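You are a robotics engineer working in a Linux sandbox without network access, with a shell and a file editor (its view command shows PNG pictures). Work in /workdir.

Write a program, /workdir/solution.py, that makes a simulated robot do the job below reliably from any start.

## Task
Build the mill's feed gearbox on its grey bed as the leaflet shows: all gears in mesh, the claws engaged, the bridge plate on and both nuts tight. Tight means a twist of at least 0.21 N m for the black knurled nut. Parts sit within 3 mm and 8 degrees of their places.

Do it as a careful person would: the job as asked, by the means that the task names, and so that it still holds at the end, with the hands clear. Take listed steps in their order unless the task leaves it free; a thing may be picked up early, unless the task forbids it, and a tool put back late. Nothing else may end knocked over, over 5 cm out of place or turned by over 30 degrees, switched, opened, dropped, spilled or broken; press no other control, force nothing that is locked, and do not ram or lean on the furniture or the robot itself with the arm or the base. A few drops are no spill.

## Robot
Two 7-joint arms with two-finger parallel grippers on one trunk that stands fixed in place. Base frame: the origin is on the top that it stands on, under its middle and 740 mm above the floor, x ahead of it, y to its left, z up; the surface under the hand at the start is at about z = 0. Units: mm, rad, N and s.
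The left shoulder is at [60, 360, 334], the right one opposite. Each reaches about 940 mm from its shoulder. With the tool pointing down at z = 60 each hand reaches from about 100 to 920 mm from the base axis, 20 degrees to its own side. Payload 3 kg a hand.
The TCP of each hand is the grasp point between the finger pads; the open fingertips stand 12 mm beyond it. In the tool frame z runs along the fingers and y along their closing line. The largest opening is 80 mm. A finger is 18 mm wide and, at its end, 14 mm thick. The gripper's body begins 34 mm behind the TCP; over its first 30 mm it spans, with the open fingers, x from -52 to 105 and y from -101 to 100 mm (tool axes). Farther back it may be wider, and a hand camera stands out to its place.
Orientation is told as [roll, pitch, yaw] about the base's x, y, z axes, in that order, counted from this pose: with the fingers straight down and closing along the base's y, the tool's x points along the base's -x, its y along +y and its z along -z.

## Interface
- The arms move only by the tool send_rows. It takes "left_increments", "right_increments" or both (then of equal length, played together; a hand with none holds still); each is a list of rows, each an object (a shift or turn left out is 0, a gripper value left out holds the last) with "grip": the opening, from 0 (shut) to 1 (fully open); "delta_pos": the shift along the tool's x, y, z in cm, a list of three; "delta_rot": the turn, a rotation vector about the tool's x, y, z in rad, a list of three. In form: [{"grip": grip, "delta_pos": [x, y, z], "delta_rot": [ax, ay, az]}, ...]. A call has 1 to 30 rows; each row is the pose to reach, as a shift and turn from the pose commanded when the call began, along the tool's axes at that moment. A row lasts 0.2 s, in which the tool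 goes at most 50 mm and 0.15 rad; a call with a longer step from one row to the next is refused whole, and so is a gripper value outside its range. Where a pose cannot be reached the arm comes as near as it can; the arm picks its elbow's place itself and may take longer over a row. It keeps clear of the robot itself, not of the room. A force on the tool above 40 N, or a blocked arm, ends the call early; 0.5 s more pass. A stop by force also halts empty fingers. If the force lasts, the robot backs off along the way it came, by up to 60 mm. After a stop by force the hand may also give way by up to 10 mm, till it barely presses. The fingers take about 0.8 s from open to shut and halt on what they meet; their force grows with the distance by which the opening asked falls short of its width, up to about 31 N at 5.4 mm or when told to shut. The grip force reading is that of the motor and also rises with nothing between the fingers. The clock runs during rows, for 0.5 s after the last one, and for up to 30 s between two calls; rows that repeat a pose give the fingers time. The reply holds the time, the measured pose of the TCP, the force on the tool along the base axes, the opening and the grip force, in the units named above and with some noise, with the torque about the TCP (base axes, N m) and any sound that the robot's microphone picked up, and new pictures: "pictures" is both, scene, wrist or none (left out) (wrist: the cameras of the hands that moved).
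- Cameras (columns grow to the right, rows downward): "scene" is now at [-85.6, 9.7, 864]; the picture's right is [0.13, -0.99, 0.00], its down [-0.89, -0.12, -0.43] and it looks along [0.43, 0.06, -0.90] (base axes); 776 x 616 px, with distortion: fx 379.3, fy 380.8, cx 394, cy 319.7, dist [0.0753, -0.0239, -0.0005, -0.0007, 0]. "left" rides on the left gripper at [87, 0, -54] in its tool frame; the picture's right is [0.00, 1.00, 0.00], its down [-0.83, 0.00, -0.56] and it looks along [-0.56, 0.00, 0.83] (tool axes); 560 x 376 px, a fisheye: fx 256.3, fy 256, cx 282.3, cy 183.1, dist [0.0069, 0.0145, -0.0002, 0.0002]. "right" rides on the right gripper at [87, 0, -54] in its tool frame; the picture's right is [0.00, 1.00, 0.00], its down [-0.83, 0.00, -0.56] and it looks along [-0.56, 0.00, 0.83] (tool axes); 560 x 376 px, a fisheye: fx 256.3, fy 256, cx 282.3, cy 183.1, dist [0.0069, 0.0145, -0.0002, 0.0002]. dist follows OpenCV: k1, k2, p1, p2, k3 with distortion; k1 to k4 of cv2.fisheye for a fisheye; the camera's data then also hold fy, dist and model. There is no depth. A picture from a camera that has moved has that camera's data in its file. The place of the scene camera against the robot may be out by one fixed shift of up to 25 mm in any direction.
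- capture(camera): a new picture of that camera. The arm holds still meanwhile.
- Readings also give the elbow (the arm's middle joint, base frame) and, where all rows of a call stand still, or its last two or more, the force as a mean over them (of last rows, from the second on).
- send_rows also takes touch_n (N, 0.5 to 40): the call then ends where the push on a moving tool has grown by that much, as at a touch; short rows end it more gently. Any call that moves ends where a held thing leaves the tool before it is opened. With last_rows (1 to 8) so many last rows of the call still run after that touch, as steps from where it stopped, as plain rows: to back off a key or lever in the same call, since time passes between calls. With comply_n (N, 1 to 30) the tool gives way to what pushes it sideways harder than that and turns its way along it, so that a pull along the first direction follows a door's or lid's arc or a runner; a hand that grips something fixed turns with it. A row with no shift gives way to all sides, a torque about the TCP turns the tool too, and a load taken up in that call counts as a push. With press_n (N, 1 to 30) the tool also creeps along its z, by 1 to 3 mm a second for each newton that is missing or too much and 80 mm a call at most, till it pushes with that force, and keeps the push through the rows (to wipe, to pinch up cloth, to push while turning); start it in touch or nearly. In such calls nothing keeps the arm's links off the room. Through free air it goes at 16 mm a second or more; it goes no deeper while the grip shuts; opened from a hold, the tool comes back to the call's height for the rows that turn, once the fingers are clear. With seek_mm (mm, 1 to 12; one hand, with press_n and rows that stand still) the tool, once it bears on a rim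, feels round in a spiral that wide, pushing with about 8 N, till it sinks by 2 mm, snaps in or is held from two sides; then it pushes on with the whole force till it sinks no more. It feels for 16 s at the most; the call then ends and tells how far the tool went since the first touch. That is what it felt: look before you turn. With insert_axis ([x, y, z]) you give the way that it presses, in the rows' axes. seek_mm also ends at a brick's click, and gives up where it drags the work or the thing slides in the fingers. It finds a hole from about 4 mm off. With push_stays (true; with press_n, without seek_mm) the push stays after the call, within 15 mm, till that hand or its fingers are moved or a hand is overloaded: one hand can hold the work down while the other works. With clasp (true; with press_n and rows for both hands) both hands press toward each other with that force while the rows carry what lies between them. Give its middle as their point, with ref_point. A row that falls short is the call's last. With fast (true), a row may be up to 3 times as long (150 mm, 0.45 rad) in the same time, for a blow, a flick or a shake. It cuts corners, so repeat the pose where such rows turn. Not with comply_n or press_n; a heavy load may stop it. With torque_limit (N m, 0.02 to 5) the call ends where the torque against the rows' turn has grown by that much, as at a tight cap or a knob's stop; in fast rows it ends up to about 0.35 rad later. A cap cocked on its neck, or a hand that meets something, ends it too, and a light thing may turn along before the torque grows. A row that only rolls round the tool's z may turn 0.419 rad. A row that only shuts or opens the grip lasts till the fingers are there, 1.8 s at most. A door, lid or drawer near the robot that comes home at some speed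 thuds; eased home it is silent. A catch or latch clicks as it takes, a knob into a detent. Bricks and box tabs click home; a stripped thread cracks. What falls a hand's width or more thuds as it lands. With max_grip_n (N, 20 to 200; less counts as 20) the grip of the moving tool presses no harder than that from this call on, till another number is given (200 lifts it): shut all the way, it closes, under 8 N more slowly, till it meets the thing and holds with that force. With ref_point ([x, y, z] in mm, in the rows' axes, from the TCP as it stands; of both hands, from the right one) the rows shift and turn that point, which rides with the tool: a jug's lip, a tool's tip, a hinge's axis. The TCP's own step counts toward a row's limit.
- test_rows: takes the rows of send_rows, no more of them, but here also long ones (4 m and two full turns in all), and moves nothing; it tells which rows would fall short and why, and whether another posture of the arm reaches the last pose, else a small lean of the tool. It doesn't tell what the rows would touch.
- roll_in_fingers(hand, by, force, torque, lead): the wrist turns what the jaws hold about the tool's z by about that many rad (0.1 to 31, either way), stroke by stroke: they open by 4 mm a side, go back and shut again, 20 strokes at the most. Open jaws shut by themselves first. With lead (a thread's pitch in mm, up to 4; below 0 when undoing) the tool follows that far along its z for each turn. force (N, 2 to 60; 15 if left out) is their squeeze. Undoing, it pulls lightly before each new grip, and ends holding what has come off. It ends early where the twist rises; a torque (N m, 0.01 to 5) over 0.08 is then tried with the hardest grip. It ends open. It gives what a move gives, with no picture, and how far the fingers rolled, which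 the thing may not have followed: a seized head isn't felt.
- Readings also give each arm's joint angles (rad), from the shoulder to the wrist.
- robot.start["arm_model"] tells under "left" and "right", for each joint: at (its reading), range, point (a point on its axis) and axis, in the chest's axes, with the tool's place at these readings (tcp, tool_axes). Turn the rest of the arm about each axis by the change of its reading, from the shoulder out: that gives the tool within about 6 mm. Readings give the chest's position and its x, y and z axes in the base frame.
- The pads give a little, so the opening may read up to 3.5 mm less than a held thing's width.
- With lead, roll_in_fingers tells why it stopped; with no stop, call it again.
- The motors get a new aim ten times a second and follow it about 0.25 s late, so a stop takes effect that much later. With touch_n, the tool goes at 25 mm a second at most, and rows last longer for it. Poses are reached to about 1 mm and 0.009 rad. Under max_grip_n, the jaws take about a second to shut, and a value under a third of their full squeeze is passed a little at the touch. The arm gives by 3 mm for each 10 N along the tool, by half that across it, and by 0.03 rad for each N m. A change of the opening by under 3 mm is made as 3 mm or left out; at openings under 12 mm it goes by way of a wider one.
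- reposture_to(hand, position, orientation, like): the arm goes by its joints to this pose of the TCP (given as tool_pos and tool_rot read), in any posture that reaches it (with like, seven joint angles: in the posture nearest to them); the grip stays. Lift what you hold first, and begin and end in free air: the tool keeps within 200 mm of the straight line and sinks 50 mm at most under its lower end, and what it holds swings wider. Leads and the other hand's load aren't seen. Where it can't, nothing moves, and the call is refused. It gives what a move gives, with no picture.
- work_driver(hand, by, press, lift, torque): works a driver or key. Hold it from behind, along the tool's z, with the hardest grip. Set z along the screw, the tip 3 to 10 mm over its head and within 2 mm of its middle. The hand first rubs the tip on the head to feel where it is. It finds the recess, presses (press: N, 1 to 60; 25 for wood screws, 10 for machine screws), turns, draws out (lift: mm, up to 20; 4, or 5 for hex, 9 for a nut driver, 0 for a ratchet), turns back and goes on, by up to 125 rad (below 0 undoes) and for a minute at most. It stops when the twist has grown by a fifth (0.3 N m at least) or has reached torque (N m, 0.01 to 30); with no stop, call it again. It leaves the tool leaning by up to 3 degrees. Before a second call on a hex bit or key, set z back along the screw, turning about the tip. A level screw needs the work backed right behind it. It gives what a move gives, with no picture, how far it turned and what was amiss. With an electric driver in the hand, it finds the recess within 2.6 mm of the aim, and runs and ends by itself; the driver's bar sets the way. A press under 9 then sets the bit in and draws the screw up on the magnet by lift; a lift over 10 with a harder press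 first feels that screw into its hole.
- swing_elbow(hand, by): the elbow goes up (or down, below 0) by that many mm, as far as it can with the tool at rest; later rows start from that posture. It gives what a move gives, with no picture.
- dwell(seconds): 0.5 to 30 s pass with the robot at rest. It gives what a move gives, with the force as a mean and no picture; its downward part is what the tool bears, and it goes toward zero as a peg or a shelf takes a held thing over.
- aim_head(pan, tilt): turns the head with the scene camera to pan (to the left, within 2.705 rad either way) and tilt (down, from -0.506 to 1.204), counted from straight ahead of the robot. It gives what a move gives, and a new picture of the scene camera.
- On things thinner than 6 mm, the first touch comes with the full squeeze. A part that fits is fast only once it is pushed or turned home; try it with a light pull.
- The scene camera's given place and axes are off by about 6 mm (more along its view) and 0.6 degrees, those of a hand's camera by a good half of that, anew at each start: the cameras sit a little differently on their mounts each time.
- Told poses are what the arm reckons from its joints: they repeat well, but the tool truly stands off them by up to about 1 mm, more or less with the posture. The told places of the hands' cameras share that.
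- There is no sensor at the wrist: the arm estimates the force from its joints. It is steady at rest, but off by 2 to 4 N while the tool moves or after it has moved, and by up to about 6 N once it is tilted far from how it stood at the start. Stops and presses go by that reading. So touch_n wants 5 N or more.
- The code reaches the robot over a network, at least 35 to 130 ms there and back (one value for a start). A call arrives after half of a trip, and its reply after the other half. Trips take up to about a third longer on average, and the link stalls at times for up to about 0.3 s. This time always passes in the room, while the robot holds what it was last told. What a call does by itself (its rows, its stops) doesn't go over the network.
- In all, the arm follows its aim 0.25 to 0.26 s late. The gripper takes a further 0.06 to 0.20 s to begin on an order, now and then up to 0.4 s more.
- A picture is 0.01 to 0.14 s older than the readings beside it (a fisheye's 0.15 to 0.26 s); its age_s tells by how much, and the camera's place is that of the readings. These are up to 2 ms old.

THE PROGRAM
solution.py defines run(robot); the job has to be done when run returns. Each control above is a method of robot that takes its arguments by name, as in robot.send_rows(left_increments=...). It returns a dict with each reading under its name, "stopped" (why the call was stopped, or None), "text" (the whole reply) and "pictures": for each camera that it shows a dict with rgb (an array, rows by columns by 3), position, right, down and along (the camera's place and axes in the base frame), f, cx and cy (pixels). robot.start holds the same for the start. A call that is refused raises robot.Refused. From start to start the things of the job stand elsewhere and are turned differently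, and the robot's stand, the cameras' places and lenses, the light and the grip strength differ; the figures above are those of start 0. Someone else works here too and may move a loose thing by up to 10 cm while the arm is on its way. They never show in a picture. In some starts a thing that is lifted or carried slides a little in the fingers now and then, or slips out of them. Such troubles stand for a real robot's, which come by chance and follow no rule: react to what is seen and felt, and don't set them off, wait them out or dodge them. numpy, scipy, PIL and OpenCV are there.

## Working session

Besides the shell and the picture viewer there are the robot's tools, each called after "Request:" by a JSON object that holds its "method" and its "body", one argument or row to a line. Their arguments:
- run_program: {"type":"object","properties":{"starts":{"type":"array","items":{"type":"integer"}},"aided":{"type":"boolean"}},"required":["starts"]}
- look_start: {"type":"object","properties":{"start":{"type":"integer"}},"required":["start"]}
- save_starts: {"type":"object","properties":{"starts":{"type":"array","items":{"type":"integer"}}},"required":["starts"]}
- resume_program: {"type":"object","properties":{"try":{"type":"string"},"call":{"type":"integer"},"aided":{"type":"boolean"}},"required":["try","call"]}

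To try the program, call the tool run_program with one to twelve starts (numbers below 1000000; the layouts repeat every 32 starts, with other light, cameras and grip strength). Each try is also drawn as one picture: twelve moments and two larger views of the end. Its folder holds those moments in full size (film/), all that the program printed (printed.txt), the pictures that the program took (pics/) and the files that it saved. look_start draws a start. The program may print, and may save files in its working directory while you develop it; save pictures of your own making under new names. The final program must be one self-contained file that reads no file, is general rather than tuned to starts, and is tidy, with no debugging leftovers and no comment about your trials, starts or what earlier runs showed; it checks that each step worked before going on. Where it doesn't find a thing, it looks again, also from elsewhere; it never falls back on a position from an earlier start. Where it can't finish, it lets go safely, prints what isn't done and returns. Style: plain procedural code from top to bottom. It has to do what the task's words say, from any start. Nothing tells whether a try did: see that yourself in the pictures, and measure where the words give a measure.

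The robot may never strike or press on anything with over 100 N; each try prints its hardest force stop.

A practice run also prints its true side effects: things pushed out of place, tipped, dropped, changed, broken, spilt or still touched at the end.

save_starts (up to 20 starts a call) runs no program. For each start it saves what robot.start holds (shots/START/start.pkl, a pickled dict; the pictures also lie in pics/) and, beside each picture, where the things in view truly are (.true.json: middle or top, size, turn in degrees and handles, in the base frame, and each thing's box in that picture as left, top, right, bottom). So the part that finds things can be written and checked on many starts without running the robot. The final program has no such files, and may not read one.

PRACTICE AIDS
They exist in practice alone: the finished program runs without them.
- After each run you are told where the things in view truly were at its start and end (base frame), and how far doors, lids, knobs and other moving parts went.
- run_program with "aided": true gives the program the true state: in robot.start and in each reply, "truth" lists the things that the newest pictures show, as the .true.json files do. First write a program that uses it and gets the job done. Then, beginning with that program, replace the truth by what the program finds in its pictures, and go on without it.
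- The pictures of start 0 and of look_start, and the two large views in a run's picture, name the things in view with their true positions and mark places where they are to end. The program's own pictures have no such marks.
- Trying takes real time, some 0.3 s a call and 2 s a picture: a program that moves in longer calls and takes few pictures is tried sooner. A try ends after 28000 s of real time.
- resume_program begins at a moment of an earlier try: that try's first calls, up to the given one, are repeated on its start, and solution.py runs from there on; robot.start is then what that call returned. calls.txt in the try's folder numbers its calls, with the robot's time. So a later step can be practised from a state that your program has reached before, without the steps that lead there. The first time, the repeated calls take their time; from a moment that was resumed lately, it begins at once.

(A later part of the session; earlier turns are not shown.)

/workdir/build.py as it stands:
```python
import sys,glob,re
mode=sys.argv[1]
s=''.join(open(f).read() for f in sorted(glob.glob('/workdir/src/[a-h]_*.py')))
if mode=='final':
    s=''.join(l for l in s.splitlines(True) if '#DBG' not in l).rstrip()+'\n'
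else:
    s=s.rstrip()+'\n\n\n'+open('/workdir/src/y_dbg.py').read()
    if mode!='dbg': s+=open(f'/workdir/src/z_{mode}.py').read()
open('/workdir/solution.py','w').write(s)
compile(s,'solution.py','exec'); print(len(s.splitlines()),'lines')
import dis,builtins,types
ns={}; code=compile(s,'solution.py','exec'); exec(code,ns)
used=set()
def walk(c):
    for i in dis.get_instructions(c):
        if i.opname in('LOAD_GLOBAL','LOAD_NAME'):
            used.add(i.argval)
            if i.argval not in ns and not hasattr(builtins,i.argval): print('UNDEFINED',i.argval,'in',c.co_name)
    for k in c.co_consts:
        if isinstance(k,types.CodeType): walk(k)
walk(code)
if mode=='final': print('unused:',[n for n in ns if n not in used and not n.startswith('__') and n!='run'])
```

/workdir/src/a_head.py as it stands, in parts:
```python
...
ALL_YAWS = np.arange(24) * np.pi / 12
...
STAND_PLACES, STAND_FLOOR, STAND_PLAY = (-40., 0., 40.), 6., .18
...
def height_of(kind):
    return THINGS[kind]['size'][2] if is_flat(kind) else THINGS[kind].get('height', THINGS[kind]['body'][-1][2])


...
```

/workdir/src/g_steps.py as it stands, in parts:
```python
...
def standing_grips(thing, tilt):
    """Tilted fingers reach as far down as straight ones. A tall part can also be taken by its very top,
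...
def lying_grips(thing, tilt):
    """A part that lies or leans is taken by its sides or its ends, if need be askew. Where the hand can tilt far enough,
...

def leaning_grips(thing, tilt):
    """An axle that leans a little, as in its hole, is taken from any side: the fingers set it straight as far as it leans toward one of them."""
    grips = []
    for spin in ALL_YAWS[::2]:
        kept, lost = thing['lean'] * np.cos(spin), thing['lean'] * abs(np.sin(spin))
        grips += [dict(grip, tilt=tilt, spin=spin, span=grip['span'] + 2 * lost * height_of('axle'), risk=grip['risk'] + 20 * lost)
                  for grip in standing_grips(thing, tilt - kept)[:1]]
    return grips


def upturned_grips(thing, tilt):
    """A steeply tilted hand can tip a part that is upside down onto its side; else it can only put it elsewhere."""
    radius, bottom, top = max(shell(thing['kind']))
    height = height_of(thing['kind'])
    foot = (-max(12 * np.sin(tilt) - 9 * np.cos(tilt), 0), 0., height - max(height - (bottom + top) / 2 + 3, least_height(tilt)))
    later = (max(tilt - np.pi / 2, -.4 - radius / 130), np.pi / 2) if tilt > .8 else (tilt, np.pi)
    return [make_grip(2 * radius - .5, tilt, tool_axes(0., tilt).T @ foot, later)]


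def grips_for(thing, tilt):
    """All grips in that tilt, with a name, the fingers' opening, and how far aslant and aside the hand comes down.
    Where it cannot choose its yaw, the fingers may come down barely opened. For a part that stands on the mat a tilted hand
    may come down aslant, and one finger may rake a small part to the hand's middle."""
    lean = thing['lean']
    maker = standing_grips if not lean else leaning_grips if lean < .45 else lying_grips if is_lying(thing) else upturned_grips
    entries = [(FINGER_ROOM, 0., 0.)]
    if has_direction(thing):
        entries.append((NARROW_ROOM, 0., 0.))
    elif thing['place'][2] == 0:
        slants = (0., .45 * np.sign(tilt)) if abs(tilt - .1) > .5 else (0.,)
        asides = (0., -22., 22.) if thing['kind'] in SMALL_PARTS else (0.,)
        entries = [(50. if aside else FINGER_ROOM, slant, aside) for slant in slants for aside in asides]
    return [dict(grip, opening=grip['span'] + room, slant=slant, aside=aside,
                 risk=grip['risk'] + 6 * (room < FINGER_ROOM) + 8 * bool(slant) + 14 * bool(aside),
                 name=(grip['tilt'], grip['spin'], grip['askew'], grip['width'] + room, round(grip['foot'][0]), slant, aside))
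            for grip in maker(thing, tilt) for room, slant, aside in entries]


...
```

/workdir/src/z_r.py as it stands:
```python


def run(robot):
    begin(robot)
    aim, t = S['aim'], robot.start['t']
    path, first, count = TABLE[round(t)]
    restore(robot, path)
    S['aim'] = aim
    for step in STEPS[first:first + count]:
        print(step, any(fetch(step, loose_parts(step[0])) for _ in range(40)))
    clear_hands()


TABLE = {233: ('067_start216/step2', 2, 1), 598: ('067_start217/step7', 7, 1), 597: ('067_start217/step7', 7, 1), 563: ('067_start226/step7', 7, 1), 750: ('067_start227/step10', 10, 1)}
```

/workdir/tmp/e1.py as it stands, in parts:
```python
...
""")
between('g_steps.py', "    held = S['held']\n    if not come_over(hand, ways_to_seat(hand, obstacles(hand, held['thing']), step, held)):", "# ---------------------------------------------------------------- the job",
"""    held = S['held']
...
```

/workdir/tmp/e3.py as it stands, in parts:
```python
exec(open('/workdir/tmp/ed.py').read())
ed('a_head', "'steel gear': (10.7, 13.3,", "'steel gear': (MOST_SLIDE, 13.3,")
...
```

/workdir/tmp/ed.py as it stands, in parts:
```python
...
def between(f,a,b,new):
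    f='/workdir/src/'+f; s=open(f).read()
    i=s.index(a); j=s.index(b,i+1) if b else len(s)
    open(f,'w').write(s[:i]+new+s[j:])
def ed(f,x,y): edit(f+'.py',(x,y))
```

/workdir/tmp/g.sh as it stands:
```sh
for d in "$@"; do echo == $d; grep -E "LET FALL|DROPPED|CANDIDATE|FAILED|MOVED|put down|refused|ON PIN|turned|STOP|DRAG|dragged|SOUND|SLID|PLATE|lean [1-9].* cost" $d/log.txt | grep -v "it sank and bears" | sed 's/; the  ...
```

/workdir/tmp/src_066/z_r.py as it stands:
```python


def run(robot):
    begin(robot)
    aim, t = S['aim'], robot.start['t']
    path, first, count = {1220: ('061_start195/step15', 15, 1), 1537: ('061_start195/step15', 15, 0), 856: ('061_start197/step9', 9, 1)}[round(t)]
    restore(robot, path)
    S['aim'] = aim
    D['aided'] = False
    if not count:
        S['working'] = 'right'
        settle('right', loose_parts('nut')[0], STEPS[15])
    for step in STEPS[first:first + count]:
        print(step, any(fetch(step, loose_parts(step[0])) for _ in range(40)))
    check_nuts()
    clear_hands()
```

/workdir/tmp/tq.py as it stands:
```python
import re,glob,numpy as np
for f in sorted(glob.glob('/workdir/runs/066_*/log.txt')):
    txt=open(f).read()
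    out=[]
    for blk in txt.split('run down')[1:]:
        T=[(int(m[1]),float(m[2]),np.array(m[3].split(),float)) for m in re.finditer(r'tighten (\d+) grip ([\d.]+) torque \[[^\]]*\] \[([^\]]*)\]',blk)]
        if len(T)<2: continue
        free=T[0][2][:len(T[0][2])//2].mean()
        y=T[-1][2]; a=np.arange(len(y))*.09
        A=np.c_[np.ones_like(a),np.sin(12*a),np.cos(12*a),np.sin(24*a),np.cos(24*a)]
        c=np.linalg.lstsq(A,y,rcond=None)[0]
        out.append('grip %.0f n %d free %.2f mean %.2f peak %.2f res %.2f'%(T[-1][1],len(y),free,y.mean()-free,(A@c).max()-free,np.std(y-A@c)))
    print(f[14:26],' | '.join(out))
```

```bash
cd /workdir; cat > tmp/e4.py <<'EOF'
exec(open('/workdir/tmp/ed.py').read())
between('g_steps.py', "def leaning_grips(thing, tilt):", "def upturned_grips", '''def leaning_grips(thing, tilt):
    """An axle that leans, as in its hole, is also taken from other sides: the fingers set it straight
    as far as it leans toward one of them."""
    grips = lying_grips(thing, tilt) if thing['lean'] > STAND_PLAY else []
    for spin in ALL_YAWS[::2]:
        kept, lost = thing['lean'] * np.cos(spin), thing['lean'] * abs(np.sin(spin))
        grips += [dict(grip, tilt=tilt, spin=spin, span=grip['span'] + 2 * lost * height_of('axle'), risk=grip['risk'] + 20 * lost)
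                  for grip in standing_grips(thing, tilt - kept)[:1] if lost < .36]
    return grips


''')
ed('g_steps', "leaning_grips if lean < .45 else", "leaning_grips if lean < .8 else")
EOF
python3 tmp/e4.py; sed -i 's/597: (/596: (/' src/z_r.py; python3 build.py r
```

```text
1995 lines
```

Request:
{"method": "resume_program", "body": {
  "try": "runs/067_start217",
  "call": 421
}}

```text
start 217: the program ran to its end; ended at 655 s after 44 calls; force stops 0; side effects: none; picture: runs/073_start217/film.png
truly, at the start (base frame, mm): steel axle middle [247.0, 237.0, 44.0], turned -96.0 degrees; flanged bush middle [169.0, 276.0, 24.0], turned 126.0 degrees; steel axle middle [243.0, 197.0, 44.0], turned -96.0 degrees; flanged bush middle [136.0, 59.0, 24.0], turned 11.0 degrees; steel axle middle [238.0, 157.0, 44.0], turned -96.0 degrees; flanged bush middle [505.0, 237.0, 24.0], turned -145.0 degrees; black gear middle [336.0, -366.0, 21.0], turned 93.0 degrees; steel gear middle [63.0, -108.0, 12.0], turned -7.0 degrees; brass gear middle [376.0, -153.0, 12.0], turned 106.0 degrees; short spacer middle [453.0, -353.0, 12.0], turned 19.0 degrees; cream gear middle [423.0, -273.0, 9.0], turned -148.0 degrees; blue pillar middle [227.0, 90.0, 24.0], turned 56.0 degrees; blue pillar middle [458.0, -50.0, 24.0], turned -45.0 degrees; bridge plate middle [349.0, 41.0, 5.0], turned -74.0 degrees; black knurled nut middle [466.0, -106.0, 9.0], turned -52.0 degrees; black knurled nut middle [307.0, -232.0, 9.0], turned 107.0 degrees
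truly, at the end (base frame, mm): steel axle middle [267.0, -95.0, 43.0], turned -157.0 degrees; flanged bush middle [267.0, -95.0, 44.0], turned 170.0 degrees; steel axle middle [267.0, 10.0, 43.0], turned -110.0 degrees; flanged bush middle [267.0, -43.0, 44.0], turned 132.0 degrees; black gear middle [268.0, 10.0, 45.0], turned 98.0 degrees; steel gear middle [268.0, -43.0, 36.0], turned 72.0 degrees; brass gear middle [376.0, -153.0, 12.0], turned 106.0 degrees; short spacer middle [453.0, -353.0, 12.0], turned 19.0 degrees; cream gear middle [423.0, -273.0, 9.0], turned -148.0 degrees; blue pillar middle [227.0, 90.0, 24.0], turned 56.0 degrees; black knurled nut middle [307.0, -232.0, 9.0], turned 107.0 degrees; axle stand middle [242.0, 196.0, 10.0], turned -96.0 degrees; gearbox leaflet middle [637.0, -36.0, 133.0], turned -90.0 degrees
('steel gear', 0.0, 24.0) True
```

```bash
cd /workdir; for d in runs/073_*; do echo $d; grep -v "refused\|   try" $d/log.txt | cut -c1-190; done; uptime; ps aux --sort=-%cpu | head -5 | cut -c1-150
```

```text
runs/073_start217
('steel gear', 0.0, 24.0) left (0.0, 0.0, 0.0, 41.0, 0, 0.0, 0.0) [  62.   -106.46    0.  ] lean 0.00 cost 6.2 True t 596.2
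   fit steel gear [  63.2  -108.26    0.  ] moved [ 1.2 -1.8  0. ] 0.00 score 0.63 truth -1.0
   grip left width 27.4 [-0.1   0.56 -0.1 ]
   down [ 0.18 -0.37 31.8 ] stopped in row 4 ( [-1.8, 0.5, -2.6]
   down [ 0.31  0.23 24.7 ] stopped in row 8 ( [0.2, 2.4, -2.4]
   felt [-0.18  0.26 24.2 ] stopped in row 4 ( [-1.3, 0.9, 1.5]
   FELT steel gear tilt 0.0 0.2 likely 0.7
 17:12:24 up 18:44,  0 users,  load average: 0.08, 0.07, 0.04
USER       PID %CPU %MEM    VSZ   RSS TTY      STAT START   TIME COMMAND
root      9875  0.5  0.0      0     0 ?        I    07:51   3:06 [kdamond.0]
root         1  0.5  0.3  68340 16120 ?        S<Ll Dec24   5:49 /process_api --firecracker-init --addr 0.0.0.0:2024 --max-ws-buffer-size 32768 --bloc
root     16743  0.0  0.0      0     0 ?        I    17:08   0:00 [kworker/0:1-virtio_vsock]
```

```bash
cd /workdir; for r in 217 219 221 222 223 224 225 226 227; do echo == $r; grep -E "DROPPED|FAILED|MOVED|put down|ON PIN|turned to|STOP|DRAG|SOUND|TURN SHORT|TOUCHED 0.0|gone|run down|pull False|later" runs/067_start$r/log.txt | grep -v "it sank and bears\|left the tool; the commanded pose is now the measured one \[" | sed 's/; the commanded pose.*//; s/stopped in row [0-9]* ([a-z]* hand)://; s/  */ /g' | cut -c1-130 | head -24; done; sed -i 's/066_\*/067_*/' tmp/tq.py; python3 tmp/tq.py
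```

```text
== 217
later plate [348. 41.54 0. ] None
 put down plate [400.44 137.34 0. ] yaw 4.71 lean 0.00 cost 2.3 z 0.0
 run down right 0.0 sweep 3.00 from 84.5 t 998.2
 turned to 76.8 5 True
 run down left 0.0 sweep 3.00 from 84.4 t 1297.1
 turned to 76.7 7 True
== 219
later brass gear [ 180. -320.5 0. ] 36.28326410641548
later brass gear [ 180. -320.5 0. ] 51.28326410641548
later brass gear [ 180. -320.5 0. ] 66.28326410641549
 put down brass gear [ 459.4 -171.91 0. ] yaw 0.00 lean 0.00 cost 8.3 z 0.0
later plate [ 362. -102.5 0. ] None
later plate [ 362.36 -102.04 0. ] None
 put down plate [380. 7.84 0. ] yaw 1.57 lean 0.00 cost 11.9 z 0.0
 gone brass gear [ 459.4 -171.91 0. ] 0.24 -> 0.28 [ 453.4 -183.91 0. ] err -1.0
 run down left 0.0 sweep 3.00 from 84.5 t 1086.6
 turned to 76.8 7 True
 run down left 0.0 sweep 3.00 from 84.5 t 1406.9
 turned to 76.8 5 True
== 221
 run down left 0.0 sweep 3.00 from 84.5 t 1051.5
 turned to 76.7 7 True
 run down left 0.0 sweep 3.00 from 84.4 t 1336.9
 turned to 76.7 6 True
== 222
DROPPED steel gear [ 456.1 -273.62 140.2 ] 549.7 the held thing left the tool
DROPPED steel gear [ 457.34 -274.19 92.1 ] 582.7 the held thing left the tool
DROPPED steel gear [ 400.16 -184.55 174.7 ] 618.6 stopped (right hand): the held thing left the tool
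DROPPED steel gear [ 369.82 -205.32 164.05] 658.3 stopped (right hand): the held thing left the tool
 STOP send_rows the force on the tool passed its limit at 112 N (the readings are from after the stop)
 STOP send_rows the force on the tool passed its limit at 107 N (the readings are from after the stop)
 STOP send_rows the force on the tool passed its limit at 47 N (the readings are from after the stop)
 run down left 0.0 sweep 3.00 from 84.5 t 1134.6
 turned to 76.7 5 True
 put down nut [ 399.99 -212.47 0. ] yaw 0.00 lean 0.00 cost 5.5 z 0.0
 run down left 0.0 sweep 3.00 from 84.5 t 1651.5
 turned to 76.8 7 True
== 223
 run down right 0.0 sweep 3.00 from 84.5 t 1135.1
 turned to 76.8 6 True
 run down left 0.0 sweep 3.00 from 84.5 t 1435.0
 turned to 76.8 6 True
== 224
 TOUCHED 0.0 [0.1 0.29 8.7 ] True
 PICK FAILED [ 1.8 -0.01 12.7 ] None 44.4
 gone plate [ 502.93 -209.4 0. ] 0.18 -> 0.49 [ 470.93 -217.4 0. ] err -1.0
 MOVED plate err -1.0
 run down right 0.0 sweep 3.00 from 84.5 t 1109.6
 turned to 76.8 5 True
 run down left 0.0 sweep 3.00 from 84.5 t 1418.9
 turned to 76.8 7 True
== 225
DROPPED steel gear [ 403.99 -372.87 101.1 ] 549.8 the held thing left the tool
 run down left 0.0 sweep 3.00 from 84.5 t 1052.3
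 turned to 76.7 5 True
 run down left 0.0 sweep 3.00 from 84.5 t 1353.4
 turned to 76.7 7 True
== 226
 TOUCHED 0.0 [0.3 0.58 4.34] False
 PICK FAILED [0.3 0.58 4.34] None 41.2
 STOP send_rows the arm was blocked (arm near the robot's body)
 PICK FAILED [-0.3 0.08 33.44] the arm was blocked (arm near the robot's body)
 put down steel gear [439.92 167.54 0. ] yaw 0.00 lean 0.00 cost 3.0 z 0.0
DROPPED pillar [375.27 51.28 132.9 ] 994.7 stopped (left hand): the held thing left the tool
 put down pillar [461.12 167.24 10. ] yaw 3.79 lean 1.57 cost 0.9 z 10.0
 run down right 0.0 sweep 3.00 from 84.5 t 1260.0
 turned to 76.8 5 True
 run down right 0.0 sweep 3.00 from 84.5 t 1553.8
 turned to 76.8 7 True
== 227
DROPPED axle [276.73 226.86 101.3 ] 275.4 the held thing left the tool
 STOP send_rows the force on the tool passed its limit at 40 N (the readings are from after the stop)
 run down right 0.0 sweep 3.00 from 84.5 t 1029.2
 turned to 76.8 5 True
 run down right 0.0 sweep 3.00 from 84.5 t 1504.5
 turned to 76.8 5 True
067_start216 
067_start217 grip 29 n 33 free 0.02 mean 0.23 peak 0.38 res 0.10 | grip 28 n 33 free 0.07 mean 0.17 peak 0.35 res 0.09
067_start218 grip 32 n 33 free 0.23 mean 0.19 peak 0.42 res 0.13 | grip 32 n 33 free 0.25 mean 0.19 peak 0.41 res 0.10
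067_start219 grip 29 n 33 free 0.03 mean 0.15 peak 0.33 res 0.09 | grip 27 n 33 free -0.04 mean 0.16 peak 0.37 res 0.08
067_start220 
067_start221 grip 32 n 33 free -0.07 mean 0.32 peak 0.51 res 0.08 | grip 27 n 33 free -0.05 mean 0.22 peak 0.36 res 0.07
067_start222 grip 30 n 33 free -0.07 mean 0.18 peak 0.41 res 0.13 | grip 29 n 33 free -0.03 mean 0.13 peak 0.29 res 0.09
067_start223 grip 29 n 33 free 0.03 mean 0.21 peak 0.39 res 0.08 | grip 28 n 33 free 0.04 mean 0.16 peak 0.36 res 0.10
067_start224 grip 23 n 33 free 0.06 mean 0.30 peak 0.41 res 0.11 | grip 22 n 33 free -0.03 mean 0.18 peak 0.28 res 0.09
067_start225 grip 22 n 33 free 0.05 mean 0.16 peak 0.27 res 0.07 | grip 23 n 33 free 0.06 mean 0.14 peak 0.29 res 0.06
067_start226 grip 24 n 33 free -0.02 mean 0.15 peak 0.29 res 0.10 | grip 26 n 33 free 0.03 mean 0.08 peak 0.25 res 0.09
067_start227 grip 26 n 33 free -0.05 mean 0.19 peak 0.41 res 0.08 | grip 26 n 33 free -0.02 mean 0.15 peak 0.24 res 0.12
```

```bash
cd /workdir && python3 build.py final && wc solution.py && grep -n "DBG\|log(" solution.py | head; ls runs | tail -5
```

```text
1884 lines
unused: []
 1884 11791 92137 solution.py
453:    logs = np.log(cv2.GaussianBlur(picture['rgb'].astype(np.float32), (0, 0), .7) + 4)
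069_start222
070_start222
071_start216
072_start217
073_start217
```

```bash
cd /workdir && cp solution.py tmp/solution_final_074.py && cp -r src tmp/src_074 && cat solution.py | head -700
```

```text
"""Builds the mill's feed gearbox on its bed. Lengths are in mm, angles in rad, forces in N."""
import cv2
import numpy as np
from scipy.optimize import least_squares
from scipy.spatial import KDTree
from scipy.spatial.transform import Rotation

UP = np.array([0., 0., 1.])
LEVEL = np.eye(3)[:2]
RING = np.array([(np.cos(angle), np.sin(angle), 0.) for angle in np.arange(36) * np.pi / 18])
ALL_YAWS = np.arange(24) * np.pi / 12

# The robot.
HANDS = ('right', 'left')
OTHER = {'right': 'left', 'left': 'right'}
SIDE = {'right': 1, 'left': -1}
DOWNWARD = np.diag([-1., 1., -1.])      # the tool's axes at roll = pitch = yaw = 0
UPPER_ARM, ELBOW_CRANK, FOREARM, WRIST_CRANK, HAND_LENGTH = 316., 82.5, 384., 88., 206.7
MOUNT = np.array([87., 0., -54.]), np.array([[0., -.827, -.5622], [1., 0., 0.], [0., -.5622, .827]])
MAST = np.array([-35., 0., 0.])                 # where its upper part stands, from the chest
BRACKET = (80., 36.)                            # how far the mast's bracket hides the bench, ahead and sideways
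TRAVEL_HEIGHT, APPROACH_HEIGHT = 195., 165.     # of the TCP, for moves by the joints and for straight ones
TILTS = (0., .2, .35, -.35, .5, -.45, .6, -.55, .7, .8, .9, 1., 1.1)    # of the hand, where it cannot come straight down
DIPS = (-.42, -.55)                             # tilts in which it takes a lying part to stand it up
FINGER_ROOM, NARROW_ROOM = 14., 2.              # how much wider than a part the fingers come down
RELEASE_ROOM = 9.                               # and go up
MOST_SLIDE = 6.5                                # by which a part may have slid down in the fingers
DETOUR_COST = 20.                               # of putting a part down and taking it again
NUT_GRIP = 30.                                  # which limits the twist on a nut
LEAST_STROKE = .7
DRAG_PRESS = 6.

# Where a hand looks over the bench from: angle toward the other arm, distance from its shoulder, height and tilt.
NEAR_SPOTS = [(inward, 400., 300., .45) for inward in (-.35, .15, .65, 1.15)]
FAR_SPOTS = [(inward, 540., 290., .25) for inward in (1.1, .6, .1, -.5)] + [(inward, 400., 300., .45) for inward in (-.9, -1.45)]

# The bed. Places on it are counted along its length from the middle axle, positive toward the nearer stud.
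BED_MIDDLE, BED_TOP, HOLE_RADIUS = -7.5, 20., 5.2
AXLE_PLACES, AXLE_TOP = (52.5, 0., -52.5), 81.
STUD_PLACES, STUD_TOP, THREAD_LEAD = (100., -115.), 86., 1.25 / (2 * np.pi)
STAND_PLACES, STAND_FLOOR, STAND_PLAY = (-40., 0., 40.), 6., .18
KIT_REACH = 440.        # the kit lies within this distance to either side of its bed
WALL_DISTANCE = 470.    # behind the bed

# Colours as middle and spread of (log brightness, log red/green, log blue/green) against the mat.
COLOURS = {
    'mat': ((0., 0., 0.), (2., .07, .06)),
    'grey': ((.25, .17, .11), (.3, .06, .06)),
    'bright': ((.85, .19, .15), (.33, .06, .06)),
    'steel': ((.65, .19, .15), (.45, .06, .06)),
    'black': ((-.2, .17, .18), (.35, .07, .07)),
    'cream': ((.75, .25, 0.), (.35, .06, .07)),
    'brass': ((.3, .38, -.85), (.6, .14, .3)),
    'copper': ((-.1, .56, -.3), (.6, .17, .2)),
    'wood': ((.1, .46, -.28), (.35, .08, .1)),
    'blue': ((0., .03, .33), (.6, .1, .11)),
}

# The things as they stand upright, with heights from their foot.
#   size: length, width and height of a flat thing      body: (radius, bottom, top) of a round thing's cylinders
#   rims: (radius, height) of its sharp edges           teeth: their number and outer radius
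#   face: (inner radius, outer radius, height) of the coloured face by which it is known
#   grips: (width between the fingers, height of the TCP, steepest tilt of the hand)
#   lying: height of the foot and slope of the axis when it lies on its side
THINGS = {
    'bed': dict(size=(265., 84., BED_TOP), colour='grey'),
    'lugs': dict(size=(310., 26., 10.), colour='grey'),
    'stand': dict(size=(128., 48., 20.), colour='wood'),
    'plate': dict(size=(244., 30., 10.), colour='bright', grips=[(30., 13.5, .35)]),
    'stud': dict(body=[(4., 0., 66.)], rims=[(3., 66.)]),
    'axle': dict(body=[(5., 0., 76.)], rims=[(2.9, 0.), (2.9, 76.)], colour='bright', face=(0., 3., 76.),
                 grips=[(10., 63., 1.1)], lying=(5., 0.), reversible=True),
    'axle in its hole': dict(body=[(5., 14., 76.)], rims=[(6., 14.), (2.9, 76.)]),
    'bush': dict(body=[(12.4, 0., 4.), (7.9, 4., 47.)], colour='copper', face=(4.5, 8., 47.),
                 rims=[(5., 0.), (12.4, 0.), (12.4, 4.), (7.9, 46.8), (5., 46.8)],
                 grips=[(16., 42., 1.1)], lying=(12.7, -.104)),
    'black gear': dict(body=[(14.5, 0., 12.), (12.2, 12., 42.)], teeth=(14, 20.), colour='black', face=(8.5, 12.2, 42.),
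                       rims=[(8.2, 0.), (14.5, 0.), (14.5, 11.2), (12.2, 41.3), (8.2, 41.3)],
                       grips=[(24., 39., 1.1)], lying=(22., -.24)),
    'steel gear': dict(body=[(31.7, 0., 12.), (13.6, 12., 18.)], teeth=(28, 37.5), colour='steel', face=(14., 32., 12.), height=23.,
                       rims=[(8.1, 0.), (31.7, 0.), (31.7, 11.), (13.6, 17.2), (8.1, 17.2)],
                       grips=[(27., 24.7, .35), (74., 13.5, .85)], lying=(37., 0.)),
    'spacer': dict(body=[(12.3, 0., 23.)], colour='bright', face=(8.5, 12.3, 22.5),
                   rims=[(8.1, 0.), (12.3, 0.), (12.3, 22.1), (8.1, 22.1)],
                   grips=[(24., 26., 1.)], lying=(12., 0.), reversible=True),
    'brass gear': dict(body=[(17., 5., 17.), (12., 17., 24.)], teeth=(16, 22.5), colour='brass',
                       face=(9., 18., 20.), rims=[(8.1, 5.5), (17., 5.5), (17., 16.3), (12., 23.3), (8.1, 23.3)],
                       grips=[(44., 19., 1.), (24., 30., .35)], lying=(22., 0.)),
    'cream gear': dict(body=[(29.3, 0., 12.), (13.6, 12., 19.)], teeth=(26, 35.), colour='cream', face=(9., 30., 12.),
                       rims=[(8.1, 0.), (29.3, 0.), (29.3, 11.), (13.6, 18.), (8.1, 18.)],
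                       grips=[(69., 13.5, .85), (27., 25., .35)], lying=(34.5, 0.)),
    'pillar': dict(body=[(10.2, 0., 48.)], colour='blue', face=(4., 10.3, 47.5),
                   rims=[(4., 0.), (10.2, 0.), (10.2, 47.2), (4., 47.2)],
                   grips=[(20., 42., 1.1)], lying=(10., 0.), reversible=True),
    'nut': dict(body=[(8.7, 0., 5.), (14.8, 5., 17.)], colour='black', face=(5., 14.4, 17.),
                rims=[(4.4, .3), (8.7, .3), (8.7, 5.), (14.8, 5.5), (14.8, 16.2), (4.4, 16.2)],
                grips=[(29., 17., 1.)], lying=(14.6, 0.)),
}
SMALL_PARTS = ('nut', 'spacer')

# The leaflet's steps as (part, place on the bed, height of the part's foot when it is home).
STEPS = ([('axle', along, 5.) for along in AXLE_PLACES] + [('bush', along, 20.) for along in AXLE_PLACES] +
         [('black gear', 52.5, 24.), ('steel gear', 0., 24.), ('spacer', -52.5, 24.), ('brass gear', 0., 42.),
          ('cream gear', -52.5, 47.)] + [('pillar', along, 20.) for along in STUD_PLACES] +
         [('plate', BED_MIDDLE, 68.)] + [('nut', along, 78.) for along in STUD_PLACES])

# Parts that may have to be turned to go home: between which heights teeth or claws meet end on, and the turns to try.
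TURNS = {'steel gear': (MOST_SLIDE, 13.3, (.11, .055, -.055, .028, -.083, .083, -.028)),
         'cream gear': (MOST_SLIDE, 13.3, (.12, .06, -.06, .03, -.09, .09, -.03)),
         'brass gear': (2., 9.5, (.7, -.7, .35, -.35, 1.05, -1.05)),
         'plate': (0., 0., (.012, -.012, .024, -.024))}

S = {}      # all that the program has learnt so far


class Stuck(Exception):
    """A step cannot be finished."""


class Dropped(Exception):
    """The part has left the fingers."""


# ---------------------------------------------------------------- geometry

def turn(axis, angle):
    x, y, z = axis
    k = np.array([[0., -z, y], [z, 0., -x], [-y, x, 0.]])
    return np.eye(3) + np.sin(angle) * k + (1 - np.cos(angle)) * k @ k


def turn_vector(matrix):
    return cv2.Rodrigues(matrix)[0].ravel()


def angle_between(axes, other_axes):
    return np.linalg.norm(turn_vector(axes.T @ other_axes))


def dot(a, b):
    return np.sum(a * b, -1, keepdims=True)


def unit(vector):
    return vector / np.sqrt(dot(vector, vector))


def wrap(angle, period=2 * np.pi):
    return (angle + period / 2) % period - period / 2


def heading(angle):
    return np.stack([np.cos(angle), np.sin(angle), np.zeros_like(angle)], -1)


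def bearing(vector):
    return float(np.arctan2(vector[1], vector[0]))


def at_height(point, z):
    return np.array([point[0], point[1], z], float)


def apart(a, b):
    return float(np.hypot(a[0] - b[0], a[1] - b[1]))


def floor_grid(centre, reach_x, reach_y, cell):
    xs, ys = (centre[axis] + np.linspace(-reach, reach, round(2 * reach / cell) + 1) for axis, reach in enumerate((reach_x, reach_y)))
    return np.dstack(np.meshgrid(xs, ys, [0.], indexing='ij'))


def yaw_of(axes):
    return bearing(axes[:, 1]) - np.pi / 2


def tool_axes(yaw, tilt=0.):
    """Fingers down; a tilt about the closing line lifts the camera's side of the hand."""
    return turn(UP, yaw) @ turn((0., 1., 0.), tilt) @ DOWNWARD


# ---------------------------------------------------------------- things
# A thing has a kind, the place of its foot, a yaw, and a lean by which its top is tipped toward that yaw.

def add_thing(kind, place, yaw=0., loose=True):
    S['things'].append(dict(kind=kind, place=place, yaw=yaw, lean=0., loose=loose, failed=set()))
    return S['things'][-1]


def is_flat(kind):
    return 'size' in THINGS[kind]


def height_of(kind):
    return THINGS[kind]['size'][2] if is_flat(kind) else THINGS[kind].get('height', THINGS[kind]['body'][-1][2])


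def axes_of(thing):
    return turn(UP, thing['yaw']) @ turn((0., 1., 0.), thing['lean'])


def middle_of(thing):
    return thing['place'] + axes_of(thing)[:, 2] * height_of(thing['kind']) / 2


def shell(kind):
    """The cylinders of a round thing, teeth included."""
    body = THINGS[kind]['body']
    widest = max(body)[0]
    return [(THINGS[kind].get('teeth', (0, widest))[1] if radius == widest else radius, bottom, top) for radius, bottom, top in body]


def column(radius, bottom, top):
    rings = [(r, top) for r in np.arange(radius, 0, -8.)] + [(radius, z) for z in np.arange(bottom, top - 3, 10.)]
    return np.vstack([r * RING[::1 if r > 14 else 3] + z * UP for r, z in rings])


def cloud(thing):
    """Points on the outside of a thing."""
    if is_flat(thing['kind']):
        length, width, top = THINGS[thing['kind']]['size']
        face = floor_grid((0, 0), length / 2, width / 2, 4.)
        edge = np.vstack([face[0], face[-1], face[:, 0], face[:, -1]])
        points = np.vstack([face.reshape(-1, 3) + top * UP] + [edge + z * UP for z in np.arange(0., top, 5.)])
    else:
        points = np.vstack([column(*piece) for piece in shell(thing['kind'])])
    return thing['place'] + points @ axes_of(thing).T


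def top_of(thing):
    return cloud(thing)[:, 2].max()


def footprint(thing, points, margin):
    """Which of these points lie within the margin of a thing, seen from above."""
    kind = thing['kind']
    local = np.abs((points - middle_of(thing)) @ turn(UP, thing['yaw']))[..., :2]
    if is_flat(kind):
        return (local - np.array(THINGS[kind]['size'][:2]) / 2).max(-1) < margin
    if is_lying(thing):
        return (local - (height_of(kind) / 2, max(shell(kind))[0])).max(-1) < margin
    return np.linalg.norm(local, axis=-1) < max(shell(kind))[0] + margin


def is_lying(thing):
    return 0 < thing['lean'] < np.pi


def is_on_pin(thing):
    return thing['place'][2] > BED_TOP and not thing['lean'] and not is_flat(thing['kind'])


def others_than(thing):
    return [other for other in S['things'] if other is not thing]


def on_bed(hand, along, z=0.):
    """A point over the bed's middle line, as that arm reckons it."""
    x, y, yaw = S['bed'][hand]
    return np.array([x, y, z]) + along * heading(yaw)


# ---------------------------------------------------------------- the arms

def call(name, **arguments):
    reply = getattr(S['robot'], name)(**arguments)
    if 'left_tool_pos' in reply:
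        S['reading'] = reply
    return reply


def pose(hand):
    reading = S['reading']
    axes = Rotation.from_euler('xyz', reading[hand + '_tool_rot']).as_matrix() @ DOWNWARD
    return np.array(reading[hand + '_tool_pos']), axes


def opening(hand):
    return S['reading'][hand + '_gripper_width']


def shoulder(hand):
    return np.array(S['model'][hand]['point'][0]) + S['chest']


def around_shoulder(hand, inward, distance, z, tilt=0.):
    """The pose at that angle (toward the other arm) and distance from a shoulder, with the camera on the near side."""
    angle = SIDE[hand] * inward
    return at_height(shoulder(hand) + distance * heading(angle), z), tool_axes(angle, tilt)


def posture(hand, pos, axes):
    """The easiest joint angles for a pose and how strained they are, or None where there are none.
    They are sought over the last joint's range and both ways of the wrist. The left arm mirrors the right."""
    mirror = np.array([1., SIDE[hand], 1.])
    tool_x, tool_y, tool_z = (axes * np.outer(mirror, mirror)).T
    q7 = np.tile(np.arange(-3.4, 1.85, .1), 2)[:, None]
    crank = np.sin(q7) * tool_y - np.cos(q7) * tool_x
    wrist = (pos - shoulder(hand)) * mirror - HAND_LENGTH * tool_z - WRIST_CRANK * crank

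    bends = np.linspace(3.1, .5, 60)
    along = FOREARM + UPPER_ARM * np.cos(bends) + ELBOW_CRANK * np.sin(bends)
    across = ELBOW_CRANK * (np.cos(bends) - 1) - UPPER_ARM * np.sin(bends)
    span = np.sqrt(dot(wrist, wrist))
    q4, along, across = (np.interp(span, np.hypot(along, across), table) for table in (bends, along, across))

    ratio = along / np.hypot(dot(wrist, crank), dot(wrist, tool_z))
    way = np.repeat([-1, 1], len(q7) // 2)[:, None]
    q6 = wrap(np.arctan2(dot(wrist, crank), dot(wrist, tool_z)) + way * np.arccos(np.minimum(ratio, 1)))
    forearm = np.cos(q6) * tool_z + np.sin(q6) * crank
    fore_x = (wrist - along * forearm) / across
    upper, upper_x = np.cos(q4) * forearm - np.sin(q4) * fore_x, np.sin(q4) * forearm + np.cos(q4) * fore_x
    wrist_x = np.sin(q6) * tool_z - np.cos(q6) * crank
    q5 = np.arctan2(dot(wrist_x, np.cross(forearm, fore_x)), dot(wrist_x, fore_x))
    lean = np.where(dot(upper * (1, 1, 0), wrist) < 0, -1, 1)
    q1 = np.arctan2(lean * upper[:, 1:2], lean * upper[:, :1])
    q2 = lean * np.arccos(np.clip(upper[:, 2:], -1, 1))
    hinge = heading(q1[:, 0] + np.pi / 2)
    q3 = np.arctan2(dot(upper_x, hinge), dot(upper_x, np.cross(hinge, upper)))

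    joints = np.hstack([q1, q2, q3, q4, q5, q6, q7])
    low, high = np.transpose(S['model'][hand]['range'])
    elbow = UPPER_ARM * upper + ELBOW_CRANK * upper_x
    from_mast = np.linalg.norm((shoulder(hand) + elbow * mirror - S['chest'] - MAST)[:, :2], axis=1)
    valid = ((joints > low + .035) & (joints < high - .035)).all(1) & (ratio[:, 0] < 1) & (q4[:, 0] > .62)
    valid &= (elbow[:, 2] > 0) & (from_mast > 110) & (np.abs(q5[:, 0]) < 1.7) & (wrist[:, 2] + shoulder(hand)[2] > 150)
< truncated lines 327-376 >
...for goal in poses]})['text']
    return 'fall short' not in text


def has_posture(hand, pos, axes):
    """Whether the robot has any posture for that pose which is clear of its own body."""
    text = call('test_rows', **{hand + '_increments': [row_to(hand, pos, axes)]})['text']
    return 'no clear posture' not in text


def move(hand, pos=None, axes=None, width=None, step=40., rest=0, pivot=(0., 0., 0.), **options):
    """Goes straight to a pose in steps, sets the opening, and then holds still for some rows. Tells whether it got there."""
    start, start_axes = S['aim'][hand]
    pos = start if pos is None else pos
    axes = start_axes if axes is None else axes
    steps = max(np.linalg.norm(pos - start) / step, angle_between(start_axes, axes) / .12)
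    count = int(np.clip(np.ceil(steps), 1, 30 - rest))
    rows = [row_to(hand, pos, axes, min(number / count, 1), pivot) for number in range(1, count + rest + 1)]
    if width is not None:
        rows = [dict(row, grip=float(np.clip(width / 80, 0, 1))) for row in rows]
    reply = call('send_rows', **{hand + '_increments': rows}, **options)
    arrived = not reply['stopped'] and np.linalg.norm(pose(hand)[0] - pos) < 4
    as_aimed = arrived and 'press_n' not in options and angle_between(pose(hand)[1], axes) < .06
    S['aim'][hand] = (pos, axes) if as_aimed else pose(hand)
    check_hold(hand)
    return arrived


def downward(hand):
    return (S['aim'][hand][1].T @ -UP).tolist()


def set_opening(hand, width):
    move(hand, width=width, rest=3)


def rise(hand, z=APPROACH_HEIGHT):
    pos = S['aim'][hand][0]
    if pos[2] < z - 1:
        move(hand, at_height(pos, z))


def place_of(hand, foot):
    """Where a foot is that rides with the hand and is given in the tool's axes."""
    pos, axes = pose(hand)
    return pos + axes @ foot


def carry(hand, foot, place, axes=None, **options):
    axes = S['aim'][hand][1] if axes is None else axes
    return move(hand, place - axes @ foot, axes, pivot=foot, **options)


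def lower(hand, foot, goal, z, step=2.):
    """Lowers a foot over the goal till it is at z, or touches twice at one height. Returns its height."""
    touched_at = np.inf
    for _ in range(8):
        aim = max(place_of(hand, foot)[2] - 29 * step, z)
        arrived = carry(hand, foot, at_height(goal, aim), step=step, touch_n=8)
        height = place_of(hand, foot)[2]
        if height < z + 3 and (aim == z or not arrived) or not arrived and touched_at < height + 1.5:
            break
        if not arrived:
            touched_at = height
            carry(hand, foot, at_height(goal, height + 2))
    return height


def look(hand):
    move(hand, rest=1, pictures='wrist')
    return make_view(hand, S['reading']['pictures'][hand], *pose(hand))


# ---------------------------------------------------------------- pictures

def make_view(hand, picture, pos, axes):
    """A hand camera's picture, with its colours told against those of the green mat."""
    logs = np.log(cv2.GaussianBlur(picture['rgb'].astype(np.float32), (0, 0), .7) + 4)
    smooth = cv2.GaussianBlur(logs, (0, 0), 2)
    green = (2 * smooth[..., 1] - smooth[..., 0] - smooth[..., 2] > .28) & (smooth[..., 1] > 3.3)
    green[:, :40] = green[:, -40:] = green[310:] = False
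    if green.sum() > 8000 or hand not in S['mat']:
        S['mat'][hand] = np.median(smooth[green] if green.any() else smooth.reshape(-1, 3), 0)
    logs -= S['mat'][hand]
    colours = np.dstack([logs.mean(2), logs[..., 0] - logs[..., 1], logs[..., 2] - logs[..., 1]])
    view = dict(hand=hand, pos=pos, axes=axes, colours=colours, dist=np.array(picture['dist']),
                focal=np.array([picture['f'], picture['fy']]), centre=np.array([picture['cx'], picture['cy']]))
    view['open'] = open_pixels(view)
    return view


def camera_place(view):
    pos, axes = S['mount'][view['hand']]
    return view['pos'] + view['axes'] @ pos, view['axes'] @ axes


def project(view, points):
    pos, axes = camera_place(view)
    seen = (points - pos) @ axes
    off = np.hypot(seen[..., 0], seen[..., 1]) + 1e-9
    angle = np.arctan2(off, seen[..., 2])
    bent = angle * np.polyval(np.r_[view['dist'][::-1], 1.], angle ** 2)
    return seen[..., :2] * (bent / off)[..., None] * view['focal'] + view['centre']


def open_pixels(view):
    """The part of the picture that is inside the lens and not hidden by the hand."""
    mask = np.zeros(view['colours'].shape[:2], np.float32)
    cv2.circle(mask, np.int32(view['centre']), 275, 1, -1)
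    mask[:2] = mask[308:] = 0
    inner = S['reading'][view['hand'] + '_gripper_width'] / 2
    for side in (-1, 1):
        corners = np.array([(x, side * y, z) for x in (-14, 14)
                            for y, z in ((inner - 4, 16), (inner + 18, 16), (inner + 31, -20), (inner - 4, -34))])
        outline = cv2.convexHull(np.int32(project(view, view['pos'] + corners @ view['axes'].T)))
        cv2.fillConvexPoly(mask, outline, 0)
    return mask


def sample(image, pixels):
    flat = np.float32(pixels).reshape(-1, pixels.shape[-2], 2)
    values = cv2.remap(image, flat[..., 0], flat[..., 1], cv2.INTER_LINEAR)
    return values.reshape(pixels.shape[:-1] + image.shape[2:])


def likeness(view, colour):
    middle, spread = COLOURS[colour]
    return np.exp(-.5 * (((view['colours'] - np.float32(middle)) / np.float32(spread)) ** 2).sum(2))


def shows(view, point, radius):
    return sample(view['open'], project(view, point + radius * RING)).mean() > .9


# ---------------------------------------------------------------- finding things by their colour

def mosaic(views, colour, grid, z):
    """How much the level z looks like that colour, mostly as the nearest views show it."""
    total, weight = np.zeros((2,) + grid.shape[:2], np.float32)
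    points = grid + z * UP
    for view in views:
        pixels = project(view, points)
        distance = np.linalg.norm(points - camera_place(view)[0], axis=2)
        share = np.float32(sample(view['open'], pixels) * (400 / np.maximum(distance, 300)) ** 6)
        total += share * sample(likeness(view, colour), pixels)
        weight += share
    return total / (weight + .01)


def mean_over(image, mask):
    return cv2.filter2D(image, -1, np.float32(mask) / max(mask.sum(), 1), borderType=cv2.BORDER_CONSTANT)


def round_scores(views, kind, grid):
    """For each place, how much a standing part of that kind seems to be there."""
    part, cell = THINGS[kind], grid[1, 0, 0] - grid[0, 0, 0]
    inner, outer, z = part['face']
    reach = cell * np.ceil((outer + 12) / cell)
    radius = np.linalg.norm(floor_grid((0, 0), reach, reach, cell), axis=2)
    top = mosaic(views, part['colour'], grid, z)
    score = mean_over(top, (radius >= inner) & (radius <= outer))
    score -= .8 * mean_over(top, (radius > outer + 5) & (radius < outer + 11))
    score -= .4 * mean_over(top, radius < min(inner, 8.5) - 2)
    return score


def long_scores(views, kind, grid, yaws):
    """For each place, how much a flat thing of that kind seems to be there, and how it is turned."""
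    size, cell = np.array(THINGS[kind]['size']), grid[1, 0, 0] - grid[0, 0, 0]
    reach = cell * np.ceil((size[0] / 2 + 20) / cell)
    around = floor_grid((0, 0), reach, reach, cell)
    top = mosaic(views, THINGS[kind]['colour'], grid, size[2])
    scores = []
    for yaw in yaws:
        out = np.abs(around @ turn(UP, yaw))[..., :2] - size[:2] / 2
        beside, beyond = (out[..., 0] < 0) & (abs(out[..., 1] - 6) < 4), (out[..., 1] < 0) & (abs(out[..., 0] - 6) < 4)
        scores.append(mean_over(top, out.max(2) < 0) - .5 * mean_over(top, beside) - .3 * mean_over(top, beyond))
    return np.max(scores, 0), np.array(yaws)[np.argmax(scores, 0)]


def peaks(score, grid, count, spacing=20.):
    """The best places of a score map, as (score, place, index)."""
    score, found = score.copy(), []
    for _ in range(count):
        index = np.unravel_index(score.argmax(), score.shape)
        found.append((float(score[index]), grid[index].copy(), index))
        score[np.linalg.norm(grid - grid[index], axis=2) < spacing] = -9
    return found


# ---------------------------------------------------------------- measuring things by their edges

def best_place(score, centre, directions, reach, steps=(1., .3, .1)):
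    """Searches along these directions, from coarse to fine, for the place with the highest score."""
    for step in steps:
        count = np.ceil(reach / step)
        offsets = np.stack(np.meshgrid(*[np.arange(-count, count + 1) * step] * len(directions)), -1)
        places = centre + offsets.reshape(-1, len(directions)) @ np.array(directions)
        scores = score(places)
        centre, reach = places[scores.argmax()], step
    return centre, float(scores.max())


def change_between(view, before, after):
    """The change of colour from one set of pixels to another, zero where they are hidden."""
    change = sample(view['colours'], after) - sample(view['colours'], before)
    return change * (sample(view['open'], before) * sample(view['open'], after) > .99)[..., None]


def edge_strength(view, before, after):
    return np.tanh(np.linalg.norm(change_between(view, before, after) * np.float32([1., 1.5, 1.5]), axis=-1) / .3)


def find_hole(view, near, radius, reach):
    """The middle of a dark round hole in a level face, and its contrast."""
    pixel_size = np.linalg.norm(near - camera_place(view)[0]) / view['focal'][0]
    for margin in (.4 * radius, pixel_size):
        def darkness(places):
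            inside, outside = (project(view, places[:, None] + r * RING) for r in (radius - margin, radius + margin))
            return change_between(view, inside, outside)[..., 0].mean(1)
        near, contrast = best_place(darkness, near, LEVEL, reach)
        reach = 1.
    return near, contrast


def outline(thing, eye):
    """Points on those edges of a round thing that show from the eye, counted from its foot, and the edges' directions."""
    shape, axes = THINGS[thing['kind']], axes_of(thing)
    eye = (eye - thing['place']) @ axes
    points = [radius * RING + z * UP for radius, z in shape['rims']]
    directions = [np.cross(UP, RING)] * len(points)
    for radius, bottom, top in shape['body']:
        heights = np.arange(bottom + 3, top - 2, 3.)[:, None] * UP
        for side in (-1, 1):
            points.append(heights + radius * heading(bearing(eye) + side * np.arccos(radius / max(np.hypot(*eye[:2]), radius))))
            directions.append(np.tile(UP, (len(heights), 1)))
    points, directions = np.vstack(points), np.vstack(directions)
    rays = points[:, None] + np.arange(2., 60., 1.5)[:, None] * eye / np.linalg.norm(eye)
    off_axis, along = np.hypot(rays[..., 0], rays[..., 1]), rays[..., 2]
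    hidden = np.any([(off_axis < radius - .5) & (along > bottom + .5) & (along < top - 1) for radius, bottom, top in shape['body']], (0, 2))
    return points[~hidden] @ axes.T, directions[~hidden] @ axes.T


def fit_edges(views, thing, directions, reach):
    """The place, within reach along these directions, at which a round thing's edges show best, and how well."""
    outlines = []
    for view in views:
        points, along = outline(thing, camera_place(view)[0])
        along = project(view, thing['place'] + points + along) - project(view, thing['place'] + points)
        outlines.append((view, points, along[:, ::-1] * (1, -1) / (np.linalg.norm(along, axis=1, keepdims=True) + 1e-9)))

    def sharpness(places):
        scores = []
        for view, points, across in outlines:
            pixels = project(view, places[:, None] + points)
            scores.append(edge_strength(view, pixels - across, pixels + across).mean(1))
        return np.min(scores, 0)
    return best_place(sharpness, thing['place'], directions, reach)


def fit_plate(view, plate):
    """Measures the plate's place by its holes. Tells whether enough of them showed. The axles' holes look the same
    from both ends, so it takes a stud's hole too to know which way round the plate lies."""
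    holes = [(along, HOLE_RADIUS) for along in AXLE_PLACES] + [(along, 4.3) for along in STUD_PLACES]
    for shift, yaw in [(shift, plate['yaw'] + way) for shift in (0., -11., 11.) for way in (0., np.pi)]:
        top = plate['place'] + height_of('plate') * UP + (shift - BED_MIDDLE) * heading(yaw)
        found = [(along, *find_hole(view, top + along * heading(yaw), radius, 6.)) for along, radius in holes]
        found = np.array([(along, *place) for along, place, contrast in found if contrast > .3])
        if len(found) >= 3 and found[-1, 0] in STUD_PLACES:
            alongs, places = found[:, :1] - BED_MIDDLE, found[:, 1:]
            line = heading(bearing(((alongs - alongs.mean()) * places).sum(0)))
            middles = places - alongs * line
            if np.ptp(middles, axis=0).max() < 2.5:
                plate.update(place=at_height(np.median(middles, 0), plate['place'][2]), yaw=bearing(line))
                return True
    return False


# ---------------------------------------------------------------- looking round

def look_round(hand, spots, shift=0.):
    views = []
    for inward, *rest in spots:
        pos, axes = around_shoulder(hand, inward + shift, *rest)
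        if S['bed']:
            pos[0] = min(pos[0], S['bed'][hand][0] + WALL_DISTANCE - 150)
            if abs(pos[1] - S['bed'][hand][1]) > KIT_REACH + 100:
                continue
        if travel(hand, pos, axes):
            views.append(look(hand))
    return views


def look_over_bench(shift=0.):
    return [view for hand in S['hands'] for view in look_round(hand, NEAR_SPOTS + FAR_SPOTS, shift)]


def find_bed():
    grid = floor_grid((300, 0), 300, 900, 3.)
    for shift in (0., .25):
        for hand in HANDS:
            S['views'] += look_round(hand, NEAR_SPOTS, shift)
        scores, yaws = long_scores(S['views'], 'bed', grid, np.pi / 2 + np.arange(-.5, .51, .05))
        score, place, index = peaks(scores, grid, 1)[0]
        if score > .4:
            S['bed'] = {hand: np.r_[place[:2], yaws[index]] for hand in HANDS}
            return
    raise Stuck('the bed was not found')


def fit_mount(hand, views):
    """Fits how a camera really sits on its hand, and where the bed is, to the bed's holes in these views."""
    def misses(values, sightings):
        S['mount'][hand] = MOUNT[0] + values[:3], MOUNT[1] @ cv2.Rodrigues(values[3:6])[0]
        S['bed'][hand] = values[6:]
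        errors = [project(view, on_bed(hand, along, BED_TOP)) - pixel for view, along, pixel in sightings]
        return np.r_[np.ravel(errors) / .3, values[:3] / 4, values[3:6] / .008]

    values = np.r_[np.zeros(6), S['bed'][hand]]
    for reach in (22., 8., 3.):
        sightings = []
        for view in views:
            for along in AXLE_PLACES:
                place, contrast = find_hole(view, on_bed(hand, along, BED_TOP), HOLE_RADIUS, reach)
                if contrast > .12 and sample(view['open'], project(view, place + 8 * RING)).min() > .99:
```

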